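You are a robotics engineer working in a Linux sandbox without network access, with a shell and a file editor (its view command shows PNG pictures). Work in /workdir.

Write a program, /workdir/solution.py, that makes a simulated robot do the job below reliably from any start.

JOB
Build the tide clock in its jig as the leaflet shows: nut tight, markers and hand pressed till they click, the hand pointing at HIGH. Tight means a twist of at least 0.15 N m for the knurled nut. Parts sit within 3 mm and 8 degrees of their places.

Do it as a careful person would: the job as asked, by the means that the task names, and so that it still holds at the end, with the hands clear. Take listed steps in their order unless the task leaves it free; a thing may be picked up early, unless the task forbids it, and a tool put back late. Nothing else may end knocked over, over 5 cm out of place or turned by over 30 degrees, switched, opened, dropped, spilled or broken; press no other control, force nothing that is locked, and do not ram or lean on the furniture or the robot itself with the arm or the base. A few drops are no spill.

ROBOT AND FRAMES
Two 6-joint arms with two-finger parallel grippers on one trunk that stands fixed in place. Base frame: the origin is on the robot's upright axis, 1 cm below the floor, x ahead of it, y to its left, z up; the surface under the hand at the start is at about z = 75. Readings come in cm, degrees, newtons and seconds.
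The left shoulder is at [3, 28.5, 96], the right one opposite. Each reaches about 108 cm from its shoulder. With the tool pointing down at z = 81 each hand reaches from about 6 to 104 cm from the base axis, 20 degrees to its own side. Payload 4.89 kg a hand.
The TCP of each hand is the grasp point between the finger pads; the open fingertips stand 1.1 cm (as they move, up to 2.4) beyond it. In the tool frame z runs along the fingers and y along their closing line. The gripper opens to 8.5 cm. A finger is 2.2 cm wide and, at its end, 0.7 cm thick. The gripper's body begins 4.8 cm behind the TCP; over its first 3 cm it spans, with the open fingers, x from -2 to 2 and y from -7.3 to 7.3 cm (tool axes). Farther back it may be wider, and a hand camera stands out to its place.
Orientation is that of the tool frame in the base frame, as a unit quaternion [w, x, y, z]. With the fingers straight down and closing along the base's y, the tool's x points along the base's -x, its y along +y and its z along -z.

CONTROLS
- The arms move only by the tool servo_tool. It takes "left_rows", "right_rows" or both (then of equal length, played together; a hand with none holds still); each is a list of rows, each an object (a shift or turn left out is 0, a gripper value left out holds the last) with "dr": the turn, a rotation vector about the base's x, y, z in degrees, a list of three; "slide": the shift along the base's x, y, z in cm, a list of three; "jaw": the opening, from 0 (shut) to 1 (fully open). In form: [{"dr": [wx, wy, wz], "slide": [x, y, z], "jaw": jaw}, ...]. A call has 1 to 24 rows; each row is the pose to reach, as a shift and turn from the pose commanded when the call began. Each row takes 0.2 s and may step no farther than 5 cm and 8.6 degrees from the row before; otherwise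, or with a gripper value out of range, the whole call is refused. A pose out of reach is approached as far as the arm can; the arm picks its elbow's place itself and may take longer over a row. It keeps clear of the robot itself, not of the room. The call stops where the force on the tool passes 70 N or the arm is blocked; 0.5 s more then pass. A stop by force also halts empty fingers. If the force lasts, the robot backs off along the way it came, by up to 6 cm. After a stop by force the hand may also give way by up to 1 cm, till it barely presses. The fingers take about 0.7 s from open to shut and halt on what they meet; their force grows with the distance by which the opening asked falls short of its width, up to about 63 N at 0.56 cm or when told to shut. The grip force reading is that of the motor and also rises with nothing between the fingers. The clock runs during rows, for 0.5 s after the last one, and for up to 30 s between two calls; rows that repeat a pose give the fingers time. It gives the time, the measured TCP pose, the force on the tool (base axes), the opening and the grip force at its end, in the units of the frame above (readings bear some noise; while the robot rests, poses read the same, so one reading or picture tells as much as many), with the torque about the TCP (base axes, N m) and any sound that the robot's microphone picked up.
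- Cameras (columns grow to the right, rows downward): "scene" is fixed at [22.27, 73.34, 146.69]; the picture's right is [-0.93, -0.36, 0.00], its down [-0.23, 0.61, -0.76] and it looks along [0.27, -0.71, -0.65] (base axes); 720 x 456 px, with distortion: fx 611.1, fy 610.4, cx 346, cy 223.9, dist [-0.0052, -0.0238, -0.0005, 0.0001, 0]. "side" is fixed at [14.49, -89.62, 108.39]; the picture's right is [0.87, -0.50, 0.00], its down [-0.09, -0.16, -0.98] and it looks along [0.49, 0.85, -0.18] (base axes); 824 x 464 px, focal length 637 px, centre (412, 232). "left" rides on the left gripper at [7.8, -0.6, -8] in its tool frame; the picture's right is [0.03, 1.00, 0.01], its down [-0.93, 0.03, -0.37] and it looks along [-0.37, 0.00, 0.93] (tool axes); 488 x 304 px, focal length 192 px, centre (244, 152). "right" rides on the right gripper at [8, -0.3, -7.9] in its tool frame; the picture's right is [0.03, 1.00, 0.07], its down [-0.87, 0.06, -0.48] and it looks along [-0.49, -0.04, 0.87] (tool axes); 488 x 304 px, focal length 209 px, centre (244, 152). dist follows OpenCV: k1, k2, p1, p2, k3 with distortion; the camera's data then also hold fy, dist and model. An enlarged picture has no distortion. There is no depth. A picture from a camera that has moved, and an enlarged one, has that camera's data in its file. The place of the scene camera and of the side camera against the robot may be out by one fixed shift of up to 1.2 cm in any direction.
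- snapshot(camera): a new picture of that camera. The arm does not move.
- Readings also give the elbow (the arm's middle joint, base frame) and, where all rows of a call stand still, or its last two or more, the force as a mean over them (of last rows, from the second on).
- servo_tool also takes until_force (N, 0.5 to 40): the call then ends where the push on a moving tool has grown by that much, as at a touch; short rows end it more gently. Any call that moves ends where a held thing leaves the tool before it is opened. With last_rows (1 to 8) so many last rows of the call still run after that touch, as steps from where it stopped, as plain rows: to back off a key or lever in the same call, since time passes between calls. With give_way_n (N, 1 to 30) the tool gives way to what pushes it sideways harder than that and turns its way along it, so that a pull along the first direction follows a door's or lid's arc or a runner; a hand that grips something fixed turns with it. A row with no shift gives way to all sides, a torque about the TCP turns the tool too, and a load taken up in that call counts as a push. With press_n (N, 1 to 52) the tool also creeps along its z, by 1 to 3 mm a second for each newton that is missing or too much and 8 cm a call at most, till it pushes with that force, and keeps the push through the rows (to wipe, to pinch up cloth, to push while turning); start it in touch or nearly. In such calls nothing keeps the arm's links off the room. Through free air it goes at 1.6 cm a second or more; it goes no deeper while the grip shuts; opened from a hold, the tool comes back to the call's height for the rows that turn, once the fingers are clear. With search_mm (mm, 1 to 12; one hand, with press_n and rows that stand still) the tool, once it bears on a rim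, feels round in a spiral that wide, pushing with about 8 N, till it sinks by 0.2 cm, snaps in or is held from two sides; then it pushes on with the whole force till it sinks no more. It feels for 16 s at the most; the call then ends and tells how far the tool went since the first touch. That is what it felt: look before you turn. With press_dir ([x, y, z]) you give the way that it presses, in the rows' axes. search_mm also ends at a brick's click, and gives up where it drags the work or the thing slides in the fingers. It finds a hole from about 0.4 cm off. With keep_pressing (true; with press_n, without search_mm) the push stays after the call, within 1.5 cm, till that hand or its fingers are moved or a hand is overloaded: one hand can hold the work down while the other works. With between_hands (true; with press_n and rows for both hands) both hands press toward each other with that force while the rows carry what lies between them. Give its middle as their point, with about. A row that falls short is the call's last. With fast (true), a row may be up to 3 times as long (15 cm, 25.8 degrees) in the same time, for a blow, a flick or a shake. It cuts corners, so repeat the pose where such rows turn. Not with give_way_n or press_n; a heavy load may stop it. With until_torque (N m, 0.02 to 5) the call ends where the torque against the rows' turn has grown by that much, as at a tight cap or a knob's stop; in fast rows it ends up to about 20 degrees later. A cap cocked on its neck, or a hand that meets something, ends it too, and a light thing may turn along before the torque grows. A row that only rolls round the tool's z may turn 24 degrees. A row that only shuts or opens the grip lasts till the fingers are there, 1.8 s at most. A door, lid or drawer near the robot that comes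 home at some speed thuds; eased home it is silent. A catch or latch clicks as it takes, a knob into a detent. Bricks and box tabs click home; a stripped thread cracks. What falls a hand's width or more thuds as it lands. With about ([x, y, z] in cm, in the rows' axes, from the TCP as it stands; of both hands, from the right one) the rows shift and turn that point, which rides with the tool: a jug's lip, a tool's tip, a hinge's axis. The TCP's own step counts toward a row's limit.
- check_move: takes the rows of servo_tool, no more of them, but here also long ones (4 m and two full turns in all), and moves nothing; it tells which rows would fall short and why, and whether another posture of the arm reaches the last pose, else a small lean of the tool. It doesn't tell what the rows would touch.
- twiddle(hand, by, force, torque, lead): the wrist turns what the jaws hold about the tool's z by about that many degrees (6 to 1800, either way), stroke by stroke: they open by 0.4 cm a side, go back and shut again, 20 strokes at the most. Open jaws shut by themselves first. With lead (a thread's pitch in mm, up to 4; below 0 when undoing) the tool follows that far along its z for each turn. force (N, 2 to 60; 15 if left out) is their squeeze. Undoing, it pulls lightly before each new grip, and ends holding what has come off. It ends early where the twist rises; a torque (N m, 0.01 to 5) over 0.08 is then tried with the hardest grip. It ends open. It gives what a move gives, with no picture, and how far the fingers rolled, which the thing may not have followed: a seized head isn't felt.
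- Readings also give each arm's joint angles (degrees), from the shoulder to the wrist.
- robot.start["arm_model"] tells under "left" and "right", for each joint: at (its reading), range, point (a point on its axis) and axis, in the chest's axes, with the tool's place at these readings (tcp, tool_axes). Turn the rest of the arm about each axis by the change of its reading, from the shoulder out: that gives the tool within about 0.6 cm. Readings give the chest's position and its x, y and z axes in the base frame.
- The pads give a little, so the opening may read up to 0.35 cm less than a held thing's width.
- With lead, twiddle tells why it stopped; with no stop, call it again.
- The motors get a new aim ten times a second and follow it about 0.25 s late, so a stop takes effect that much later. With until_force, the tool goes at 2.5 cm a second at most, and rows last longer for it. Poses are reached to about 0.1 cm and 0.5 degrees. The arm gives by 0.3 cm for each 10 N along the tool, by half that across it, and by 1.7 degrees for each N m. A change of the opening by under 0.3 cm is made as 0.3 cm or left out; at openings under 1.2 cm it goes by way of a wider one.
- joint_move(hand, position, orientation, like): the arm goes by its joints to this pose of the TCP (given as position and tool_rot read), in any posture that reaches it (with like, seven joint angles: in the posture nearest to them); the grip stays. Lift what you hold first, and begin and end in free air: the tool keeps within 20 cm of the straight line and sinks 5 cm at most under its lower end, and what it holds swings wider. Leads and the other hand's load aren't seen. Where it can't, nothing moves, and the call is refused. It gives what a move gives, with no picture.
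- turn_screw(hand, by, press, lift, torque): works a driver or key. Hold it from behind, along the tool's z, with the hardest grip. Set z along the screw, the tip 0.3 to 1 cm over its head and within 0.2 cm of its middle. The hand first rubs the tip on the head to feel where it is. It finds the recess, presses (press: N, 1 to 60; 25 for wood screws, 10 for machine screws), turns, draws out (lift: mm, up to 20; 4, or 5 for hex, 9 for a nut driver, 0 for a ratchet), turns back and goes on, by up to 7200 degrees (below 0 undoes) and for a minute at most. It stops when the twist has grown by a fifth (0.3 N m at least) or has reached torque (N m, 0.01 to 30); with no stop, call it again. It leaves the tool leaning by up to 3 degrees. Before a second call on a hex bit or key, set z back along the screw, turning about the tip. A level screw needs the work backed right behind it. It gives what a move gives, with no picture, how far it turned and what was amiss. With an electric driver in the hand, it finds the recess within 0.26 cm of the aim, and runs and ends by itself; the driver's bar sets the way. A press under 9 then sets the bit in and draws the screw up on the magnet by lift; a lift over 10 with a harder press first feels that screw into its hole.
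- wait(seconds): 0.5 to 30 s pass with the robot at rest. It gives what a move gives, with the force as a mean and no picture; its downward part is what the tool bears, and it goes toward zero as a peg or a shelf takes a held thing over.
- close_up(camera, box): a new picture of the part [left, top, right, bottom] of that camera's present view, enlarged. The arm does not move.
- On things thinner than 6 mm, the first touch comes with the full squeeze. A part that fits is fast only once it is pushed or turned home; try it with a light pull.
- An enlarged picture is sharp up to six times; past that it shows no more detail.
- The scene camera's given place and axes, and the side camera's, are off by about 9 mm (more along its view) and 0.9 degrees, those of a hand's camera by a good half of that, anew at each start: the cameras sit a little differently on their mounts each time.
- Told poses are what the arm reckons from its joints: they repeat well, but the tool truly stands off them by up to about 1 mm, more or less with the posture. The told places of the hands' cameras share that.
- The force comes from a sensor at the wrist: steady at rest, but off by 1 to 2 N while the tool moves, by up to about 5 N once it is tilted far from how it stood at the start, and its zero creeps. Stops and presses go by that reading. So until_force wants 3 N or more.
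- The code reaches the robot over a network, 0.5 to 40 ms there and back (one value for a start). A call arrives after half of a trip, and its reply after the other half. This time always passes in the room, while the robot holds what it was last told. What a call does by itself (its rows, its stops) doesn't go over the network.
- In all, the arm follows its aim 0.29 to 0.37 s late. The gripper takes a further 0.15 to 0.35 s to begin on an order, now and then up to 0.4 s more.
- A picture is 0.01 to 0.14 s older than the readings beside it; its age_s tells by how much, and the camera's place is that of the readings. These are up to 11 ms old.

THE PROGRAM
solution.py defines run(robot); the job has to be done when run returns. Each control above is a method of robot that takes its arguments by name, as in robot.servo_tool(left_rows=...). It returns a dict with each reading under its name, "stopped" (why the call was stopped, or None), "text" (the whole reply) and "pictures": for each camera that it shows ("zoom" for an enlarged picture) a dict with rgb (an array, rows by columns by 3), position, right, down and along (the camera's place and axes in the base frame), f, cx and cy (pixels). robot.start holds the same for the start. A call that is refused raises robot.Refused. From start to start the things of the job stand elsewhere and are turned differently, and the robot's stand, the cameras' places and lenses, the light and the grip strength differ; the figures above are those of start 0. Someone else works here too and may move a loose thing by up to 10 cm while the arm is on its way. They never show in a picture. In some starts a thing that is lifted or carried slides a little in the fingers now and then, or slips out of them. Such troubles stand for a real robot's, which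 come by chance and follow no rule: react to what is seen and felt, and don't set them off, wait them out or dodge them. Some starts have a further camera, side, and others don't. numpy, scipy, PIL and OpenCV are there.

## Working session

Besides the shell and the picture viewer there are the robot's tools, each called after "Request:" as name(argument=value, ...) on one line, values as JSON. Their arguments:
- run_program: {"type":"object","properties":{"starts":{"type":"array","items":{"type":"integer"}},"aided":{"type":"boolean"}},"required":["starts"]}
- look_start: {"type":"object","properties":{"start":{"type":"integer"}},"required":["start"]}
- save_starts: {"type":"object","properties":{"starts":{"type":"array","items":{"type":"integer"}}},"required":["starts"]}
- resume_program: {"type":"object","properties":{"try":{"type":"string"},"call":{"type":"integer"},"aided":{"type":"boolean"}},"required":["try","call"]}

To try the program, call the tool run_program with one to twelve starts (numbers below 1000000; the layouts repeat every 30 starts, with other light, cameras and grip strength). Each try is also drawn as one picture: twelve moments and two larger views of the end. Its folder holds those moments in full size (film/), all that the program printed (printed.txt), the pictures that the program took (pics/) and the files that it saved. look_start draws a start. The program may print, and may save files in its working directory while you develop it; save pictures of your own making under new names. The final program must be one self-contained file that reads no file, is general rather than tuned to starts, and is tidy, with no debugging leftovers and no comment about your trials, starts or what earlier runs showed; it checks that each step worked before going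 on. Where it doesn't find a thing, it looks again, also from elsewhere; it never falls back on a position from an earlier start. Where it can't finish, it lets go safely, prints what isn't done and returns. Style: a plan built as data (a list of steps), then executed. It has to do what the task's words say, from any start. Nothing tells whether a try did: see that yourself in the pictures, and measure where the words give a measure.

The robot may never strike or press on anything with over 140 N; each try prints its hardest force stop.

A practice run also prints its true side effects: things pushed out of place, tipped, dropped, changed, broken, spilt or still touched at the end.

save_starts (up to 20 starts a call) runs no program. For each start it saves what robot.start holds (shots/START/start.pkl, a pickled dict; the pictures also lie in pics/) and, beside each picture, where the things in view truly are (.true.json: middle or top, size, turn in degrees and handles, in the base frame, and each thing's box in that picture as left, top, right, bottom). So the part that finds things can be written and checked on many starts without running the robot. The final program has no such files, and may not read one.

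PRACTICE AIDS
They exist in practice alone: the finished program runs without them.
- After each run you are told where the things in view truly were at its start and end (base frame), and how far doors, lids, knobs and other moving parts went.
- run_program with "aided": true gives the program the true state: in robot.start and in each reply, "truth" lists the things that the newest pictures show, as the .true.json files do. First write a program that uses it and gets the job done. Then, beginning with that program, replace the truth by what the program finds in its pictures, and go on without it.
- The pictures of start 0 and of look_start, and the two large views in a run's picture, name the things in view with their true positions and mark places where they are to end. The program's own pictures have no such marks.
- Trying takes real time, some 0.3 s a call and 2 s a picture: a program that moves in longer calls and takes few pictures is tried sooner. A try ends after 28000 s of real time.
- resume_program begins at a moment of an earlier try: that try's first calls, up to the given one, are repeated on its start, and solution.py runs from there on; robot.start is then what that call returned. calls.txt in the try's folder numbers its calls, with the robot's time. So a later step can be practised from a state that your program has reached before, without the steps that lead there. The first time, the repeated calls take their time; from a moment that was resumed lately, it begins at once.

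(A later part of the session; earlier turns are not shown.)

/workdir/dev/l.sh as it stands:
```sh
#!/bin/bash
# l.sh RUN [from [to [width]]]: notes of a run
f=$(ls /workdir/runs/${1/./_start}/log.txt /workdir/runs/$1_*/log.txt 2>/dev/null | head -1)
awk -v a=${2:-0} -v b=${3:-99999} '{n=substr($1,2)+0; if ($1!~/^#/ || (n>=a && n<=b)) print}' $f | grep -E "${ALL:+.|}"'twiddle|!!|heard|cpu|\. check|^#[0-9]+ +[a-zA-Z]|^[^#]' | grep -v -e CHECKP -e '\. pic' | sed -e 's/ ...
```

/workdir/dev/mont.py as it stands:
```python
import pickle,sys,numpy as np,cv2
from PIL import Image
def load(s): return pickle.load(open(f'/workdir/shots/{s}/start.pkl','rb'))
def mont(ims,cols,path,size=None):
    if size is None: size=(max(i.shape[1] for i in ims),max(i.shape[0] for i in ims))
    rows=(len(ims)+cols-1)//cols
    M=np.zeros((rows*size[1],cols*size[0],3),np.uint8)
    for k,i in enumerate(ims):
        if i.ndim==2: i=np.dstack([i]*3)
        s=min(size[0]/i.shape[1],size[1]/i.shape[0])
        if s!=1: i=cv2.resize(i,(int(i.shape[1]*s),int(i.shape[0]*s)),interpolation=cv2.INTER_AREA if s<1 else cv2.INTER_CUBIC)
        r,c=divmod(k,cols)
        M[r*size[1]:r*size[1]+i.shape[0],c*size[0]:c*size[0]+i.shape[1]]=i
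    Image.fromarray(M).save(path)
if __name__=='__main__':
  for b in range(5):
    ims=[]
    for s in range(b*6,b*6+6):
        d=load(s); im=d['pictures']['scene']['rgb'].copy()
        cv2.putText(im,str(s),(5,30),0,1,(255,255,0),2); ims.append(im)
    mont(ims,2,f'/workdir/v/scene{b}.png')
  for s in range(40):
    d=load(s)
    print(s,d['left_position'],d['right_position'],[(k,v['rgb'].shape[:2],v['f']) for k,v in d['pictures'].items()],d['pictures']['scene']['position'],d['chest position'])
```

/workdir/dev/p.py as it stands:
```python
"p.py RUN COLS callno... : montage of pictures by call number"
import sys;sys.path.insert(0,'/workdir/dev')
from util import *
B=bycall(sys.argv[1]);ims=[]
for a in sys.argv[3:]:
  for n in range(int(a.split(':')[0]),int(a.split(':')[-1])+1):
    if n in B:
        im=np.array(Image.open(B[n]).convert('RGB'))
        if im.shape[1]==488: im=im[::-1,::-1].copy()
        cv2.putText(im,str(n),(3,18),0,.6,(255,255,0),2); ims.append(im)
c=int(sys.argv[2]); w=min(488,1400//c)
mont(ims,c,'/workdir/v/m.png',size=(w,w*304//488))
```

```bash
cd /workdir && ALL=1 dev/l.sh 029.67 413 600 220 | grep -v "check_move" | cut -c1-220 | awk 'NR<24 || NR>120'
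```

```text
#413 . t656.8 R[62.62 4.44 84.47] F[ 0.6 -0.2 -0.3] T[ 0.03 0.09 -0.01] w0.0 g41.1 
#413 STEP press the aqua marker in at 4 o'clock
#415 . t659.5 R[ 72.46 -28.29 84.35] F[0.6 0.4 0.3] T[-0.04 0.11 -0.01] w8.52 g0.0 
#418 . t663.6 R[ 72.3 -24.35 84.33] F[ 0.8 -0.4 -0.1] T[ 0.04 0.11 -0.01] w8.52 g0.0 
#419 made out marker <[ 70.72 -26.89 74.4 ] axis47 tilt90.0> 1.000 [-0.61 0.07]
#422 . t670.1 R[ 72.09 -25.17 84.38] F[-0.7 0.5 -0.1] T[-0.06 -0.06 0.09] w2.95 g0.1 
#423 . t672.7 R[ 72.02 -25.45 79.11] F[-1.4 0.4 0.2] T[-0.07 -0.11 0.13] w2.95 g0.0 
#423 take aqua marker <[ 70.72 -26.89 74.4 ] axis47 tilt90.0> right <[ 72.04 -25.48 76.13] axis-133 tilt142.0> 9.676 2.910 True
#424 . t675.9 {'until_force': 4} R[ 72.05 -25.46 76.11] F[-0.9 0.3 0. ] T[-0.06 -0.07 0.13] w2.95 g0.1 
#425 . t677.1 R[ 72.06 -25.45 76.13] F[-1.1 0.4 0.1] T[-0.06 -0.09 0.13] w1.76 g19.7 
#425 gripped 1.760 1.810
#426 . t679.4 R[ 72.03 -25.49 79.36] F[-1. 0.3 -0.6] T[-0.08 -0.03 0.1 ] w1.76 g19.4 
#428 . t684.5 R[60.97 -6.29 85.78] F[-0.3 -0.7 -0.7] T[ 0.05 -0.05 0.04] w1.76 g19.1 
#429 . t688.0 R[54.28 5.2 82.81] F[ 0. -1.3 -0.6] T[ 0.07 -0.07 0.11] w1.76 g19.1 
#429 bring aqua marker <[54.3 5.21 79.65] axis-55 tilt128.2>
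#430 regauge aqua marker [ 0.1 -0.02 0.06] 1.134 0.298
#430 seat [0. 0. 0.] 0.000
#431 . t690.0 R[54.3 5.23 81.54] F[ 0.1 -1.3 -1. ] T[ 0.03 -0.1 0.1 ] w1.76 g19.0 
#432 . t691.4 R[54.3 5.24 80.94] F[ 0. -0.9 -1. ] T[ 0.02 -0.09 0.04] w1.76 g19.4 
#433 . t693.0 R[54.29 5.28 80.7 ] F[-2.2 -4.1 11.5] T[-0.24 -0.17 -0.02] w1.76 g19.5 
#434 . t694.1 R[54.29 5.27 80.71] F[-2. -0.8 11.1] T[-0.22 -0.17 0.01] w1.76 g19.4 
#435 . t695.1 R[54.28 5.28 80.7 ] F[ 0.1 -2. 10.6] T[-0.2 -0.21 0.06] w1.76 g19.6 
#435 felt [0. 0. 0.] [-0.08 -0.06 0. ] 1.070 0.600 [ 0.1 -1.1 11.6]
#515 felt [0. 0. 0.] [-0.12 -0.06 0. ] 0.932 0.333 [-1.8 1.2 12.2]
#516 . t795.5 R[54.21 5.17 81.21] F[ 0.4 -1.1 -1.1] T[ 0.01 -0.06 0.03] w1.76 g19.2 
#517 . t797.0 R[54.53 5.21 80.99] F[ 0.1 -1.4 -0.8] T[ 0.05 -0.07 0.09] w1.76 g19.4 
#518 . t798.6 R[54.48 5.24 80.54] F[-1. -3.2 6.9] T[-0.07 -0.15 0.1 ] w1.76 g19.7 
#519 . t799.6 R[54.48 5.24 80.54] F[-0.9 -2.7 6.6] T[-0.11 -0.15 0.06] w1.76 g19.8 
#520 . t800.6 R[54.47 5.24 80.54] F[ 0.7 -1.5 6.1] T[-0.06 -0.17 0.12] w1.76 g19.3 
#521 . t801.8 R[54.43 5.28 80.51] F[-1.8 -0.6 10.7] T[-0.14 -0.18 0.06] w1.76 g19.7 
#522 . t802.9 R[54.41 5.34 80.49] F[-1.9 -0.3 10.9] T[-0.18 -0.2 0.04] w1.76 g19.0 
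#522 felt [0.22 0. 0. ] [ 0.14 -0.05 0. ] 0.860 0.333 [-2. 1.1 11.7]
#523 . t804.3 R[54.45 5.2 81.18] F[ 0. -1.4 -1.2] T[ 0.06 -0.1 0.09] w1.76 g19.5 
#524 . t805.5 R[54.42 5.36 80.97] F[ 0.3 -1.2 -0.9] T[ 0.04 -0.07 0.05] w1.76 g19.2 
#525 . t807.1 R[54.42 5.38 80.47] F[-0.1 -3. 6.2] T[-0.01 -0.06 0.03] w1.76 g19.0 
#526 . t808.1 R[54.42 5.39 80.47] F[-0.3 -2.6 5.9] T[-0.09 -0.1 0.02] w1.76 g19.6 
#527 . t809.4 R[54.36 5.49 80.41] F[-2.4 -1.9 10.3] T[-0.16 -0.14 0.01] w1.76 g19.1 
#528 . t810.4 R[54.35 5.48 80.41] F[-1.4 -0.5 8.9] T[-0.14 -0.19 0.07] w1.76 g19.4 
#529 . t811.4 R[54.34 5.49 80.4 ] F[ 0.8 -1.3 8.5] T[-0.11 -0.17 0.07] w1.76 g19.5 
#529 felt [0.11 0.19 0. ] [0. 0.13 0. ] 0.770 0.333 [ 0.5 -0.1 9.4]
#530 . t812.8 R[54.31 5.37 81.19] F[ 0.2 -1.3 -1.4] T[-0.01 -0.1 0.07] w1.76 g19.5 
#531 . t814.0 R[54.22 5.42 81.01] F[ 0.5 -1.1 -1.1] T[ 0.01 -0.06 0.02] w1.76 g19.5 
#532 . t815.7 R[54.26 5.41 80.43] F[-0.4 -2.5 3.2] T[-0.03 -0.13 0.11] w1.76 g19.9 
#533 . t816.9 R[54.23 5.42 80.4 ] F[-0.1 -1.4 8.5] T[-0.11 -0.22 0.12] w1.76 g19.8 
#533 felt [-0.11 0.19 0. ] [-0.13 0.16 0. ] 0.769 0.333 [-0.6 -0.3 9.6]
#534 . t818.3 R[54.16 5.34 81.2 ] F[ 0.1 -1.1 -1.2] T[-0.02 -0.1 0.09] w1.76 g19.4 
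#535 . t819.5 R[54.04 5.21 80.98] F[ 0.4 -1.1 -1. ] T[ 0. -0.05 0.03] w1.76 g19.5 
#536 . t821.2 R[54.06 5.25 80.41] F[ 0.4 -2.3 2.3] T[-0.03 -0.07 0.05] w1.76 g19.4 
#537 . t822.4 R[54.03 5.3 80.37] F[-1.5 -2.1 8.3] T[-0.21 -0.17 0.01] w1.76 g19.6 
#538 . t823.4 R[54.04 5.28 80.36] F[-1.4 -2.2 8.3] T[-0.19 -0.15 0.02] w1.76 g19.3 
#539 . t824.4 R[54.02 5.28 80.35] F[ 0.4 -1.3 7.9] T[-0.16 -0.2 0.07] w1.76 g19.1 
#539 felt [-0.22 0. 0. ] [-0.29 -0.04 0. ] 0.720 0.333 [ 0. -0.2 8.9]
#540 . t825.8 R[53.99 5.16 81.2 ] F[ 0.3 -1.3 -1.2] T[ 0.01 -0.07 0.08] w1.76 g19.3 
#541 . t827.1 R[54.18 5.04 81.01] F[ 0. -1.6 -0.7] T[ 0.08 -0.06 0.11] w1.76 g19.5 
#542 . t828.7 R[54.17 5.06 80.36] F[ 0.6 -2. 1.7] T[-0.01 -0.09 0.07] w1.76 g19.4 
#543 . t829.9 R[54.14 5.11 80.3 ] F[-1.3 -2.5 8.8] T[-0.19 -0.17 0.01] w1.76 g19.3 
#544 . t830.9 R[54.14 5.1 80.31] F[-0.3 -0.3 6.7] T[-0.06 -0.15 0.08] w1.76 g20.3 
#544 felt [-0.11 -0.19 0. ] [-0.14 -0.21 0. ] 0.675 0.333 [-0.3 1.3 7.4]
#545 . t832.0 R[54.13 4.97 80.34] F[ 0.2 -0.8 0.4] T[ 0.04 -0.04 0.05] w1.76 g19.4 
#546 . t833.2 R[54.13 4.98 80.34] F[ 0.4 -1.5 -1.1] T[ 0.05 -0.07 0.08] w2.64 g0.0 
#547 . t835.0 R[54.14 4.99 83.51] F[ 0.6 -1.1 -1.5] T[-0.01 -0.08 0.03] w2.64 g0.0 
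#549 . t837.5 R[55.26 3.82 83.83] F[ 0.5 -0.1 -0.1] T[0. 0.09 0.03] w0.0 g40.9 
#550 . t839.9 {'until_force': 4} R[55.33 3.84 82.56] F[ 1. -0.3 1.4] T[0.05 0.09 0.01] w0.0 g40.9 {'stopped': 'stopped in row 10 (right hand): FORCE'}
#550 proud 0.984
#551 . t841.0 R[55.34 3.85 82.53] F[-0.2 -0.9 6.6] T[-0.01 0.13 0.01] w0.0 g40.3 
#552 . t842.0 R[55.36 3.84 82.47] F[-0.2 -0.1 12.6] T[0.05 0.13 0.01] w0.0 g40.9 
#553 . t843.0 R[55.39 3.85 82.47] F[-2. -3. 18.1] T[-0.03 0.2 0.02] w0.0 g40.8 
#554 . t844.0 R[55.39 3.84 82.46] F[-2.9 -2.3 24.2] T[-0.02 0.16 0.02] w0.0 g40.5 
#555 . t845.0 R[55.36 3.85 82.46] F[-3.2 -3.9 30.2] T[-0.06 0.2 0.01] w0.0 g40.9 
#556 . t846.1 R[55.39 3.84 82.46] F[-5.3 -4.9 37.6] T[-0.04 0.25 0.02] w0.0 g41.1 
#557 . t847.1 R[55.38 3.85 82.45] F[-6. -6.6 43.3] T[-0.13 0.24 0.01] w0.0 g40.3 
#558 . t848.1 R[55.42 3.82 82.45] F[-7. -8. 49.9] T[-0.11 0.31 0.01] w0.0 g41.0 
#559 . t849.1 R[55.43 3.82 82.45] F[-8.4 -9.1 56.5] T[-0.18 0.32 0.02] w0.0 g40.7 
#560 . t850.2 R[55.48 3.81 82.45] F[-8.3 -9.9 62.6] T[-0.21 0.37 0.03] w0.0 g40.4 
#561 . t851.2 R[56.14 3.77 82.4 ] F[ 8.1 -11.2 64.4] T[-0.29 -0.04 0. ] w0.0 g41.1 
#562 !! . t851.9 R[55.98 3.84 81.18] F[ 2.1 -0.8 2.6] T[0.05 0.16 0.01] w0.0 g40.9 {'stopped': 'stopped in row 2 (right hand): the force on the tool passed its limit at 86 N (the readings are from after the stop)', 'stop
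#562 pressed -0.398
#563 !! . t852.9 R[56.17 3.81 85.19] F[ 0.9 -0.2 0. ] T[ 0.01 0.11 -0.01] w0.0 g41.0 {'stops so far': '1, the hardest at 86 N'}
#563 SETBACK press the aqua marker in at 4 o'clock Setback('the aqua marker did not click') fit_marker press_home
#564 !! . t854.1 R[56.16 3.81 85.2 ] F[ 1. -0.3 -0.2] T[ 0.02 0.14 -0.01] w0.6 g0.0 {'stops so far': '1, the hardest at 86 N'}
#565 !! . t856.0 R[56.2 3.82 89.18] F[ 0.9 -0.3 -0.5] T[0.03 0.14 0. ] w0.6 g0.1 {'stops so far': '1, the hardest at 86 N'}
#567 !! . t858.1 R[53.33 8.89 90.34] F[ 0.9 -0.5 -0.2] T[ 0.08 0.1 -0.01] w8.47 g0.0 {'stops so far': '1, the hardest at 86 N'}
#567 SETBACK press the aqua marker in at 4 o'clock Setback('the right arm was stopped on its way') recover is_at_seat look hover
#569 !! . t859.2 R[53.1 8.84 89.29] F[ 0.8 -0.5 0.2] T[ 0.08 0.1 -0.01] w8.47 g0.0 {'stops so far': '1, the hardest at 86 N'}
#570 stands marker [ 0.15 -0.11 0. ] 0.119
#572 !! . t863.7 R[57.12 2.47 88.37] F[ 0.6 -0.1 0.1] T[0.01 0.1 0.01] w8.47 g0.0 {'stops so far': '1, the hardest at 86 N'}
#575 !! . t867.8 R[55.53 6.03 88.37] F[ 1. -0.3 0.4] T[ 0.04 0.16 -0.01] w8.47 g0.0 {'stops so far': '1, the hardest at 86 N'}
#576 made out marker <[54.75 3.34 78.41] axis10 tilt90.0> 0.179 [-0.58 0.05]
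#578 !! . t872.3 R[73.81 3.79 84.29] F[0.7 0.1 0. ] T[-0.02 0.1 0.01] w8.47 g0.1 {'stops so far': '1, the hardest at 86 N'}
#581 !! . t876.4 R[72.25 7.52 84.3 ] F[ 1.4 -0.4 0. ] T[0.06 0.2 0.02] w8.47 g0.0 {'stops so far': '1, the hardest at 86 N'}
#582 made out marker <[72.34 5.59 74.42] axis-133 tilt90.0> 0.977 [-0.61 0.09]
#584 !! . t881.9 R[72.69 5.15 79.45] F[0.7 0. 0.2] T[0.02 0.12 0. ] w3.72 g0.0 {'stops so far': '1, the hardest at 86 N'}
#584 take aqua marker <[72.34 5.59 74.42] axis-133 tilt90.0> right <[72.71 5.14 76.42] yaw152.3 tilt180.0> 1.656 3.688 False
#585 stands aqua marker [0.01 0.01 0. ] 1.000
#586 !! . t885.4 {'until_force': 4} R[72.72 5.11 76.45] F[ 0.6 -0.2 0.7] T[0.01 0.1 0.01] w3.72 g0.1 {'stops so far': '1, the hardest at 86 N'}
#587 !! . t886.6 R[72.72 5.11 76.47] F[ 0.8 -0.4 0.9] T[0.03 0.16 0.02] w2.56 g50.5 {'stops so far': '1, the hardest at 86 N'}
#587 gripped 2.560 1.810
#588 !! . t888.8 R[72.71 5.13 79.63] F[ 0.6 -0.3 -0.2] T[0.05 0.1 0. ] w2.56 g51.1 {'stops so far': '1, the hardest at 86 N'}
#590 !! . t894.6 R[ 47.18 -31.49 78.8 ] F[ 0.7 -0.4 0.1] T[0.09 0.09 0. ] w2.56 g50.4 {'stops so far': '1, the hardest at 86 N'}
#591 !! . t895.4 R[ 47.17 -31.49 78.83] F[ 0.6 -0.2 0.4] T[0.05 0.09 0. ] w2.56 g50.7 {'stops so far': '1, the hardest at 86 N'}
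#591 lay down aqua marker <[ 47.47 -32.47 74.47] axis15 tilt86.4>
#592 !! . t898.6 {'until_force': 4} R[ 47.16 -31.48 76.23] F[ 1.2 -0.1 1.2] T[0.06 0.13 0. ] w2.56 g50.5 {'stopped': 'stopped in row 13 (right hand): FORCE', 'stops so far': '1, the hardest at 86 N'}
#593 !! . t899.7 R[ 47.16 -31.48 76.23] F[ 1.1 -0.3 0.5] T[0.06 0.15 0. ] w2.56 g50.6 {'stops so far': '1, the hardest at 86 N'}
#594 !! . t900.9 R[ 47.16 -31.48 76.22] F[ 0.9 -0.4 0.2] T[0.08 0.11 0.01] w3.52 g0.0 {'stops so far': '1, the hardest at 86 N'}
#595 !! . t902.7 R[ 47.18 -31.53 79.39] F[ 0.9 -0.3 -0.1] T[0.06 0.13 0. ] w3.52 g0.1 {'stops so far': '1, the hardest at 86 N'}
#597 !! . t907.8 R[ 49.36 -34.25 84.27] F[ 0.8 -0.3 0. ] T[ 0.04 0.1 -0.01] w8.47 g0.0 {'stops so far': '1, the hardest at 86 N'}
#600 !! . t911.9 R[ 49.12 -30.31 84.26] F[ 1. -0.3 0.1] T[0.06 0.16 0.04] w8.47 g0.1 {'stops so far': '1, the hardest at 86 N'}
```

```bash
cd /workdir && dev/l.sh 029.67 413 580 200 | cut -c1-200; python dev/p.py 029.67 3 413:580
```

```text
#413 STEP press the aqua marker in at 4 o'clock
#419 made out marker <[ 70.72 -26.89 74.4 ] axis47 tilt90.0> 1.000 [-0.61 0.07]
#423 take aqua marker <[ 70.72 -26.89 74.4 ] axis47 tilt90.0> right <[ 72.04 -25.48 76.13] axis-133 tilt142.0> 9.676 2.910 True
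#425 gripped 1.760 1.810
#429 bring aqua marker <[54.3 5.21 79.65] axis-55 tilt128.2>
#430 regauge aqua marker [ 0.1 -0.02 0.06] 1.134 0.298
#430 seat [0. 0. 0.] 0.000
#435 felt [0. 0. 0.] [-0.08 -0.06 0. ] 1.070 0.600 [ 0.1 -1.1 11.6]
#440 felt [0.22 0. 0. ] [ 0.12 -0.11 0. ] 1.099 0.600 [-0.5 -0.8 12.3]
#444 felt [0.11 0.19 0. ] [0.06 0.13 0. ] 1.089 0.600 [-0.7 -0.9 12.2]
#450 felt [-0.11 0.19 0. ] [-0.26 0.11 0. ] 1.056 0.600 [ 1.5 1.7 11.1]
#454 felt [-0.22 0. 0. ] [-0.27 0. 0. ] 1.058 0.600 [ 0. -0.8 11.8]
#458 felt [-0.11 -0.19 0. ] [-0.16 -0.25 0. ] 1.066 0.600 [-0.3 -1. 11.8]
#462 felt [ 0.11 -0.19 0. ] [ 0.06 -0.24 0. ] 1.068 0.600 [-0.6 -0.9 11.7]
#466 felt [0.45 0. 0. ] [ 0.4 -0.05 0. ] 1.069 0.600 [-0.5 -0.7 11.8]
#470 felt [0.36 0.26 0. ] [0.31 0.22 0. ] 1.049 0.600 [-1.1 -0.9 12.8]
#474 felt [0.14 0.43 0. ] [0.09 0.4 0. ] 1.069 0.600 [-0.8 -0.3 12.6]
#479 felt [-0.14 0.43 0. ] [-0.23 0.37 0. ] 1.018 0.600 [-0.7 -0.3 10.4]
#483 felt [-0.36 0.26 0. ] [-0.4 0.23 0. ] 0.995 0.600 [-0.4 -0.4 9.9]
#487 felt [-0.45 0. 0. ] [-0.5 -0.05 0. ] 1.014 0.600 [-0.2 -0.4 10.1]
#491 felt [-0.36 -0.26 0. ] [-0.41 -0.31 0. ] 1.024 0.600 [-0.4 -0.5 9.1]
#495 felt [-0.14 -0.43 0. ] [-0.18 -0.48 0. ] 0.994 0.600 [ 0. -0.5 9.2]
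#499 felt [ 0.14 -0.43 0. ] [ 0.11 -0.46 0. ] 0.974 0.600 [-0.2 -0.1 9.4]
#504 felt [ 0.36 -0.26 0. ] [ 0.3 -0.32 0. ] 0.976 0.600 [0.1 0.2 9.3]
#507 bring aqua marker <[54.3 5.21 79.65] axis-55 tilt128.2>
#508 regauge aqua marker [ 0.05 -0.09 0.02] 1.111 0.347
#508 seat [0. 0. 0.] 0.000
#515 felt [0. 0. 0.] [-0.12 -0.06 0. ] 0.932 0.333 [-1.8 1.2 12.2]
#522 felt [0.22 0. 0. ] [ 0.14 -0.05 0. ] 0.860 0.333 [-2. 1.1 11.7]
#529 felt [0.11 0.19 0. ] [0. 0.13 0. ] 0.770 0.333 [ 0.5 -0.1 9.4]
#533 felt [-0.11 0.19 0. ] [-0.13 0.16 0. ] 0.769 0.333 [-0.6 -0.3 9.6]
#539 felt [-0.22 0. 0. ] [-0.29 -0.04 0. ] 0.720 0.333 [ 0. -0.2 8.9]
#544 felt [-0.11 -0.19 0. ] [-0.14 -0.21 0. ] 0.675 0.333 [-0.3 1.3 7.4]
#550 proud 0.984
#562 !! . t851.9 R[55.98 3.84 81.18] F[ 2.1 -0.8 2.6] T[0.05 0.16 0.01] w0.0 g40.9 {'stopped': 'stopped in row 2 (right hand): the force on the tool passed its limit at 86 N (the readings are from aft
#562 pressed -0.398
#563 !! . t852.9 R[56.17 3.81 85.19] F[ 0.9 -0.2 0. ] T[ 0.01 0.11 -0.01] w0.0 g41.0 {'stops so far': '1, the hardest at 86 N'}
#563 SETBACK press the aqua marker in at 4 o'clock Setback('the aqua marker did not click') fit_marker press_home
#564 !! . t854.1 R[56.16 3.81 85.2 ] F[ 1. -0.3 -0.2] T[ 0.02 0.14 -0.01] w0.6 g0.0 {'stops so far': '1, the hardest at 86 N'}
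#565 !! . t856.0 R[56.2 3.82 89.18] F[ 0.9 -0.3 -0.5] T[0.03 0.14 0. ] w0.6 g0.1 {'stops so far': '1, the hardest at 86 N'}
#567 !! . t858.1 R[53.33 8.89 90.34] F[ 0.9 -0.5 -0.2] T[ 0.08 0.1 -0.01] w8.47 g0.0 {'stops so far': '1, the hardest at 86 N'}
#567 SETBACK press the aqua marker in at 4 o'clock Setback('the right arm was stopped on its way') recover is_at_seat look hover
#569 !! . t859.2 R[53.1 8.84 89.29] F[ 0.8 -0.5 0.2] T[ 0.08 0.1 -0.01] w8.47 g0.0 {'stops so far': '1, the hardest at 86 N'}
#570 stands marker [ 0.15 -0.11 0. ] 0.119
#572 !! . t863.7 R[57.12 2.47 88.37] F[ 0.6 -0.1 0.1] T[0.01 0.1 0.01] w8.47 g0.0 {'stops so far': '1, the hardest at 86 N'}
#575 !! . t867.8 R[55.53 6.03 88.37] F[ 1. -0.3 0.4] T[ 0.04 0.16 -0.01] w8.47 g0.0 {'stops so far': '1, the hardest at 86 N'}
#576 made out marker <[54.75 3.34 78.41] axis10 tilt90.0> 0.179 [-0.58 0.05]
#578 !! . t872.3 R[73.81 3.79 84.29] F[0.7 0.1 0. ] T[-0.02 0.1 0.01] w8.47 g0.1 {'stops so far': '1, the hardest at 86 N'}
```

View /workdir/v/m.png

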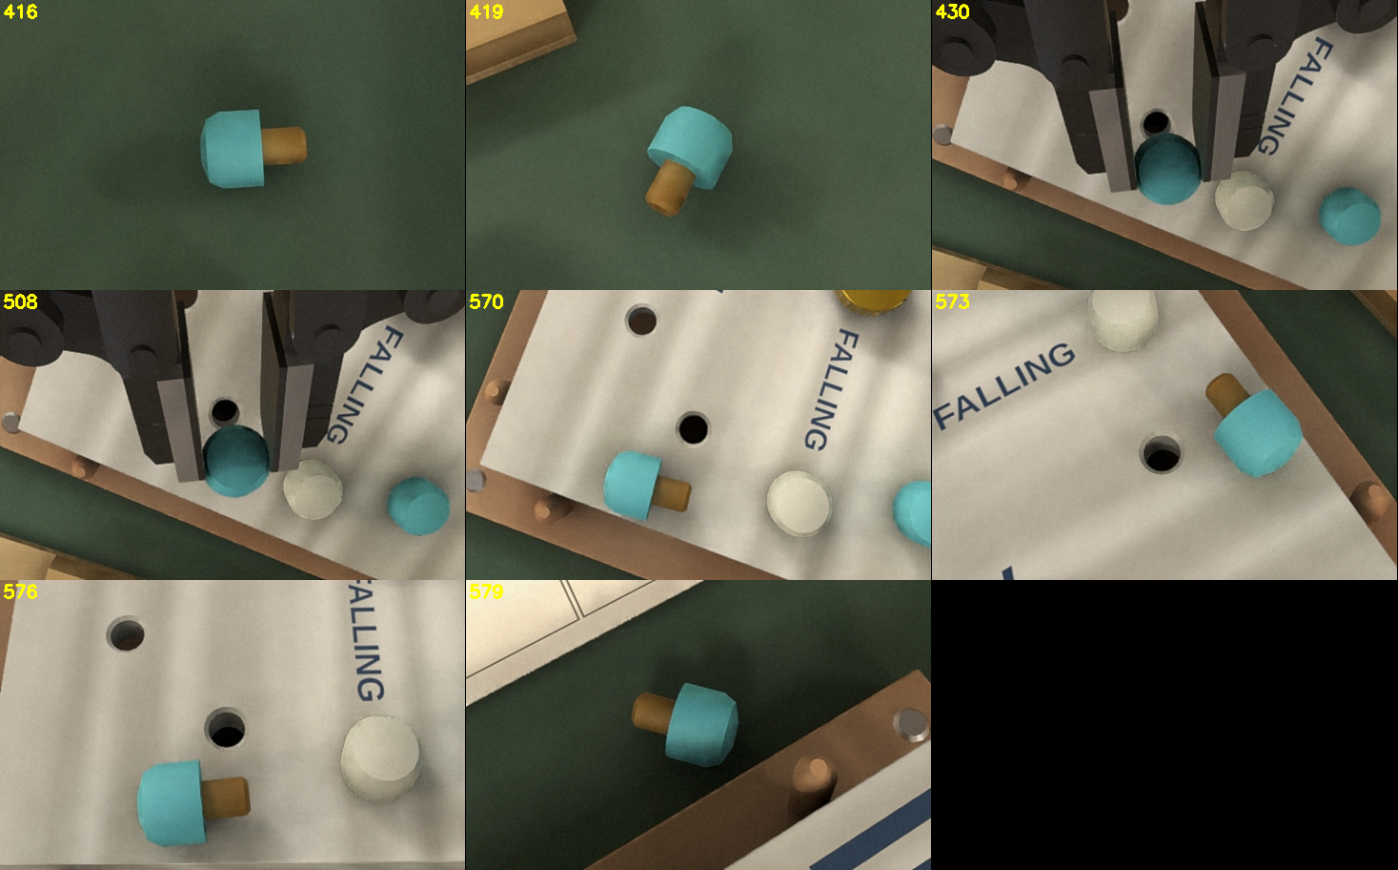

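```bash
cd /workdir && cat dev/core.py dev/util.py dev/trace.py dev/full.py; cat src/15_shapes.py
```

```text
import glob as _g
for _f in sorted(_g.glob('/workdir/src/*.py')): exec(compile(open(_f).read(),_f,'exec'))
np.set_printoptions(precision=3,suppress=True,linewidth=170)
def top(views,F,xr,yr,res,grid=1,gain=1.3):
    xs=np.arange(xr[1],xr[0],-res);ys=np.arange(yr[1],yr[0],-res)
    M=np.zeros((len(xs),len(ys),3),np.float32)
    for v in views:
        im,ok=v.flat(F,xs,ys);M[ok]=im[ok]
    M=np.clip(M*gain,0,255).astype(np.uint8)
    if grid:
      for x in np.arange(np.ceil(xr[0]/grid)*grid,xr[1],grid):
        r=int(round((xr[1]-x)/res))
        cv2.putText(M,f'{x:g}',(0,r+4),0,.35,(255,0,255),1)
        for y in np.arange(np.ceil(yr[0]/grid)*grid,yr[1],grid):
            c=int(round((yr[1]-y)/res));M[max(r-1,0):r+1,max(c-1,0):c+1]=(255,0,255)
            cv2.putText(M,f'{y:g}',(c-6,10),0,.35,(255,0,255),1)
    return M
Pose.__repr__=lambda s:f"<{s.p.round(2)} yaw{s.yaw:.1f} tilt{s.tilt:.1f} s{s.s:.4f}>"
def note(*a): print(*[f'{x:.3f}' if isinstance(x,(float,np.floating)) else x for x in a])
import pickle as _pk
class _R:
    def check_move(s,**k): return {'text':'every row is in reach'}
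def ck(run,k):
    from util import rundir
    class U(_pk.Unpickler):
        def find_class(s,m,n): return Exception if n=='Refused' else super().find_class(m,n)
        def persistent_load(s,k): return _R() if k=='robot' else globals()[k]
    b=U(open(_g.glob(f'{rundir(run)}/ck_*_{k}.pkl')[0],'rb')).load()['bench']
    return b
_B={}
def view_of(run,n,arm):
    from util import bycall,lp
    if run not in _B: _B[run]=bycall(run)
    return View(lp(_B[run][n]),arm.mount,arm.white)
def _rep(s):
    if 20<s.tilt<160: return f"<{s.p.round(2)} axis{heading(s.axis):.1f} tilt{s.tilt:.1f}>"
    return f"<{s.p.round(2)} yaw{s.yaw:.1f} tilt{s.tilt:.1f}>"
Pose.__repr__=_rep
def fake(b,**poses):
    st=b.rig.state=b.rig.state or {}
    for a in b.rig.arms:
        if a.side in poses: a.aim=poses[a.side]
        x,y,z,w=Rotation.from_matrix(a.aim.R).as_quat()
        st.update({a.side+'_tool_rot':[w,x,y,z],a.side+'_position':a.aim.p,a.side+'_width':8.5,a.side+'_force':[0,0,0]})
def hand_of(run,n,arm):
    return view_of(run,n,arm).told.holder(arm.bracket)
import json,glob,numpy as np,cv2,os,sys
from PIL import Image
sys.path.insert(0,'/workdir/dev'); sys.path.insert(0,'/workdir')
from mont import mont,load
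def lp(path):
    path=path.replace('.png','').replace('.json','')
    d=json.load(open(path+'.json'))
    for k in('position','right','down','along'): d[k]=np.array(d[k])
    d['rgb']=np.array(Image.open(path+'.png').convert('RGB')); d['name']=os.path.basename(path)
    return d
def pics(run,pat='*'):
    return [lp(p) for p in sorted(glob.glob(f'/workdir/runs/{run}/pics/{pat}.png'),key=lambda s:int(os.path.basename(s).split('_')[0]))]
def stitch(ps):
    f=ps[0]['f']
    x0=min(-p['cx']*f/p['f'] for p in ps);y0=min(-p['cy']*f/p['f'] for p in ps)
    x1=max((p['rgb'].shape[1]-p['cx'])*f/p['f'] for p in ps);y1=max((p['rgb'].shape[0]-p['cy'])*f/p['f'] for p in ps)
    M=np.zeros((int(y1-y0)+1,int(x1-x0)+1,3),np.uint8)
    for p in ps:
        s=f/p['f']
        A=np.array([[s,0,-p['cx']*s-x0],[0,s,-p['cy']*s-y0]])
        cv2.warpAffine(p['rgb'],A,M.shape[1::-1],dst=M,borderMode=cv2.BORDER_TRANSPARENT)
    return M
def save(a,name): Image.fromarray(np.ascontiguousarray(a)).save('/workdir/v/'+name)
def draw(v,items,up=1,crop=None,gain=1.):
    "items: list of (pose, edges)"
    im=np.clip(v.rgb*gain,0,255).astype(np.uint8)
    im=cv2.resize(im,None,fx=up,fy=up,interpolation=cv2.INTER_CUBIC)
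    for pose,edges in items:
        for loc,n in edges:
            if len(loc)==0: continue
            for u in (v.project(pose.world(loc))+.5)*up-.5:
                i,j=int(round(u[1])),int(round(u[0]))
                if 0<=i<im.shape[0] and 0<=j<im.shape[1]: im[i,j]=(255,0,255)
    if crop is not None:
        c=(v.project(np.array(crop[0]))*up).astype(int);h=int(crop[1]*v.pixels_per_cm(np.array(crop[0]))*up/2)
        im=cv2.getRectSubPix(im,(2*h,2*h),(float(c[0]),float(c[1])))
    return np.ascontiguousarray(im[::-1,::-1])
def rundir(r): return sorted(glob.glob(f'/workdir/runs/{r}')+glob.glob(f'/workdir/runs/{r}_*')+glob.glob('/workdir/runs/'+r.replace('.','_start')))[0]
def bycall(r):
    run=rundir(r)
    fs=[f for f in sorted(glob.glob(f'{run}/pics/*.png'),key=lambda s:int(os.path.basename(s).split('_')[0])) if '/000_' not in f]
    ns=[int(l.split()[0][1:]) for l in open(run+'/log.txt') if '  . pic' in l]
    fs=fs[len(fs)-len(ns):]
    return dict(zip(ns,fs))

# ---- dev tracing
import pickle as _pk, io as _io, time as _time, traceback as _tb
np.set_printoptions(precision=2,suppress=True,linewidth=250)
_LOG=open('log.txt','w'); NCALL=[0]; VERB=[True]; _T=[0.0]
def note(*a):
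    print(f'#{NCALL[0]}',*[f'{x:.3f}' if isinstance(x,(float,np.floating)) else x for x in a],file=_LOG,flush=True)
def where(e): return ' '.join(f.name for f in _tb.extract_tb(e.__traceback__)[1:])
class _Proxy:
    def __init__(s,r): s._r=r; s.start=r.start; s.Refused=r.Refused
    def __getattr__(s,n):
        f=getattr(s._r,n)
        def g(**k):
            dt=_time.process_time()-_T[0]
            if dt>4: note('  . cpu',dt)
            NCALL[0]+=1
            try: r=f(**k)
            finally: _T[0]=_time.process_time()
            if n in('snapshot','close_up'): note('  . pic',k.get('camera'))
            if n=='check_move' and 'every row is in reach' not in r['text']: note('  . check',r['text'][:200].replace('\n',' '))
            return r
        return g
_call=Rig.call
def _tcall(self,control,**kw):
    r=_call(self,control,**kw)
    extra={k:v for k,v in r.items() if not k.startswith(('left_','right_','chest','left j','right j')) and k not in('text','pictures','truth','time_s') and v is not None}
    if extra.get('stopped'): extra={k:v for k,v in extra.items() if not k.startswith('stopped ')};extra['stopped']=extra['stopped'].replace('the force on the tool changed by as much as was asked','FORCE').split('; the commanded')[0]
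    o={k:v for k,v in kw.items() if not k.endswith('_rows')}
    s=f"  . t{r['time_s']} {control if control!='servo_tool' else ''} {o or ''}"
    for a in self.arms:
        if a.side+'_rows' in kw or kw.get('hand')==a.side: s+=f" {a.side[0].upper()}{a.pose.p} F{a.force} T{a.torque} w{a.opening} g{r[a.side+'_grasp_force']}"
    if any(k not in('stopped','heard') for k in extra) and control=='servo_tool': s='!!'+s
    note(s,extra or '')
    return r
Rig.call=_tcall
Arm.torque=property(lambda s:np.array(s.rig.state[s.side+"_ft_torque"],float))
Pose.__repr__=lambda s:f"<{s.p} "+(f"axis{heading(s.axis):.0f}" if 12<s.tilt<168 else f"yaw{s.yaw:.1f}")+f" tilt{s.tilt:.1f}>"
class _P(_pk.Pickler):
    def persistent_id(s,o):
        if isinstance(o,_Proxy): return 'robot'
        if isinstance(o,type) and globals().get(o.__name__) is o and o.__module__==Pose.__module__: return o.__name__
def checkpoint(bench,tag,**more):
    st=bench.rig.state; bench.rig.state=None
    with open(f'ck_{NCALL[0]}_{tag}.pkl','wb') as f: _P(f,protocol=1).dump(dict(bench=bench,n=NCALL[0],**more))
    bench.rig.state=st; note('CHECKPOINT',tag)
def restore(robot,blob):
    class U(_pk.Unpickler):
        def persistent_load(s,k): return robot if k=='robot' else globals()[k]
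    d=U(_io.BytesIO(blob)).load(); d['bench'].rig.state=robot.start; NCALL[0]=d['n']
    return d
Part.seat=Part.clicks=None
_BLOB=None
def run(robot):
    robot=_Proxy(robot);k0=0
    try:
        if _BLOB:
            import base64;d=restore(robot,base64.b64decode(_BLOB));b,steps,k0=d['bench'],d['steps'],d.get('k',0)
        else:
            b=Bench(robot);steps=persist(b,Step('stock',take_stock));note(steps)
        for k,step in enumerate(assembly(steps)):
            if k<k0: continue
            if k>=globals().get('_STOP',99): break
            checkpoint(b,str(k),steps=steps,k=k);note('STEP',step[0])
            persist(b,step)
        else: print('DONE');note('DONE')
    except Exception: note(_tb.format_exc()); print(_tb.format_exc()[-100:])
    stand_down(b)
# ---------------------------------------------------------------- the kit's shapes
# In cm at size factor 1. The x axis points to HIGH, the z axis up.

DIAL_HALF, DIAL_THICK, DIAL_RING, HOLE = 9.0, 1.2, 6.9, 0.445      # from the middle of its face
HOURS = ring(DIAL_RING, 0.0, 12) * [1, -1, 1]                       # clockwise from HIGH
DIAL_HOLES = np.vstack([HOURS, np.zeros(3)])
DIAL_BODY = box((-DIAL_HALF, DIAL_HALF), (-DIAL_HALF, DIAL_HALF), (-DIAL_THICK, 0))
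PEDESTAL = lathe((7.5, -6), (7.5, -DIAL_THICK))

JIG_HALF, JIG_THICK = 10.84, 1.15                                   # from the middle of its board's top
POCKET_INNER, POCKET_OUTER, POCKET_HEIGHT, POCKET_GAP = 2.9, 3.79, 0.57, 1.1
JIG_BOARD = box((-JIG_HALF, JIG_HALF), (-JIG_HALF, JIG_HALF), (-JIG_THICK, 0))
JIG_SCREWS = box((-9.81, 9.81), (-9.81, 9.81), (0,))
JIG_POSTS = box((-7.2, 7.2), (-7.2, 7.2), (0,))
JIG_PINS = np.vstack([box((-9.5, 9.5), (-6.83, 6.83), (0,)), box((-6.83, 6.83), (-9.5, 9.5), (0,))])
JIG_FITTINGS = ([box((-POCKET_OUTER, POCKET_OUTER), (-POCKET_OUTER, POCKET_OUTER), (0, POCKET_HEIGHT))]
                + [lathe((0.85, 0), (0.85, 1.6)) + post for post in JIG_POSTS]
                + [lathe((0.42, 0), (0.42, 2.9)) + pin for pin in JIG_PINS])

RACK_DEEP, RACK_WIDE, RACK_THICK = 6.8, 8.8, 1.6                    # from the middle of its block's top
TRAY_END, TRAY_TOP = -12.5, -1.2
RACK_HOLES = box((-4.6, 0, 4.6), (-6.6, -2.2, 2.2, 6.6), (0,))
WASHER_POST = np.array([-10.0, 6.2, -0.2])
RACK_BLOCK = box((-RACK_DEEP, RACK_DEEP), (-RACK_WIDE, RACK_WIDE), (-RACK_THICK, 0))
TRAY = box((TRAY_END, 0), (-RACK_WIDE, RACK_WIDE), (-RACK_THICK, TRAY_TOP))
PEG = [lathe((0.6, -1), (0.6, 0)) + WASHER_POST, lathe((0.3, 0), (0.3, 0.5)) + WASHER_POST]

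CASE_HALF, CASE_HEIGHT, THREAD_TOP, SPINDLE_TOP = 2.8, 1.6, 3.9, 4.87  # from the middle of its foot
CASE = box((-CASE_HALF, CASE_HALF), (-CASE_HALF, CASE_HALF), (0, CASE_HEIGHT))
HANGER = box((CASE_HALF, 5.2), (-0.9, 0.9), (0.2, 0.35))
THREAD = lathe((0.4, CASE_HEIGHT), (0.4, THREAD_TOP - 0.17), (0.28, THREAD_TOP))
SPINDLE = lathe((0.2, THREAD_TOP), (0.2, SPINDLE_TOP - 0.06), (0.14, SPINDLE_TOP))

WASHER_RADIUS, WASHER_THICK = 1.01, 0.18
WASHER = lathe((WASHER_RADIUS, 0), (WASHER_RADIUS, WASHER_THICK))
NUT_RADIUS, NUT_THICK = 1.1, 0.8
NUT = lathe((NUT_RADIUS - 0.05, 0), (NUT_RADIUS, 0.07), (NUT_RADIUS, NUT_THICK - 0.07), (NUT_RADIUS - 0.05, NUT_THICK))

HEAD_RADIUS, HEAD_HEIGHT, STEM_RADIUS, STEM_LENGTH = 0.85, 1.4, 0.4, 0.95  # from under its head
HEAD = lathe((HEAD_RADIUS, 0), (HEAD_RADIUS, 0.87), (0.7, 1.24), (0.31, HEAD_HEIGHT))
STEM = lathe((STEM_RADIUS, 0), (STEM_RADIUS, 0.09 - STEM_LENGTH), (0.31, -STEM_LENGTH))

HUB_RADIUS, HUB_HEIGHT = 0.7, 1.37                                  # from the middle of its hub's foot
HUB = lathe((HUB_RADIUS, 0), (HUB_RADIUS, 1.12), (0.41, 1.3), (0.05, HUB_HEIGHT))
POINTER = np.vstack([box((0.5,), (-0.35, 0.35), (0, 0.2)), box((5.33,), (-0.105, 0.105), (0, 0.2))])
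TAIL = np.vstack([box((-0.5,), (-0.3, 0.3), (0, 0.2)), box((-1.83,), (-0.48, 0.48), (0, 0.2))])

BODIES = {"movement": [CASE, HANGER, THREAD, SPINDLE], "dial": [DIAL_BODY], "washer": [WASHER],
          "nut": [NUT], "marker": [HEAD, STEM], "hand": [HUB, POINTER, TAIL]}
MIDDLES = {"movement": Z * 0.8, "washer": Z * 0.1, "nut": Z * 0.45, "marker": Z * 0.6, "hand": Z * 0.6}
LUMP = lathe((1.1, -1), (1.1, 1))                                   # a loose thing not yet made out

TOLD_TABLE = 75.0
TOP = box((20, 200), (-200, 200), (-50, 0))
TRUNK = box((-20, 15), (-56, 56), (80, 96))
KEEP_OUT = [box((36, 90), (-150, 150), (-5, 120)),                  # from the jig: the wall
            box((-40, 40), (-150, -56), (-5, 18))]                  # and the neighbour's work
NEIGHBOURS_EASEL = np.array([10.0, -68.0, -1.0])
SCRAP_HEIGHT = 2.4

LEAFLET_LEAN = 60.0                                                 # from the middle of its foot, x up the sheet
EASEL = box((0, 31), (-21.2, 21.2), (-12, 0))
SHEET = np.array([[0.8, -21, 0], [30.8, -21, 0], [30.8, 21, 0], [0.8, 21, 0]])
PLAN_MIDDLE, PLAN_HALF, PLAN_RING = np.array([5.3, -12.6, 0]), 3.43, 2.2   # its view from above
ICONS = [box((18.15,), right + np.array([0, 2.75, 5.5]), (0,)) for right in (1.0, -9.1, -19.1)]  # of the marker steps

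TINTS = {"blue marker": (-0.45, 0.68), "aqua marker": (-0.58, 0.05), "green marker": (-0.74, -0.54),
         "white marker": (0.0, 0.0), "brown marker": (0.52, -0.52), "washer": (0.0, 0.05), "nut": (0.3, -1.0),
         "hand": (1.25, -0.08), "stem": (0.2, -0.55)}
```

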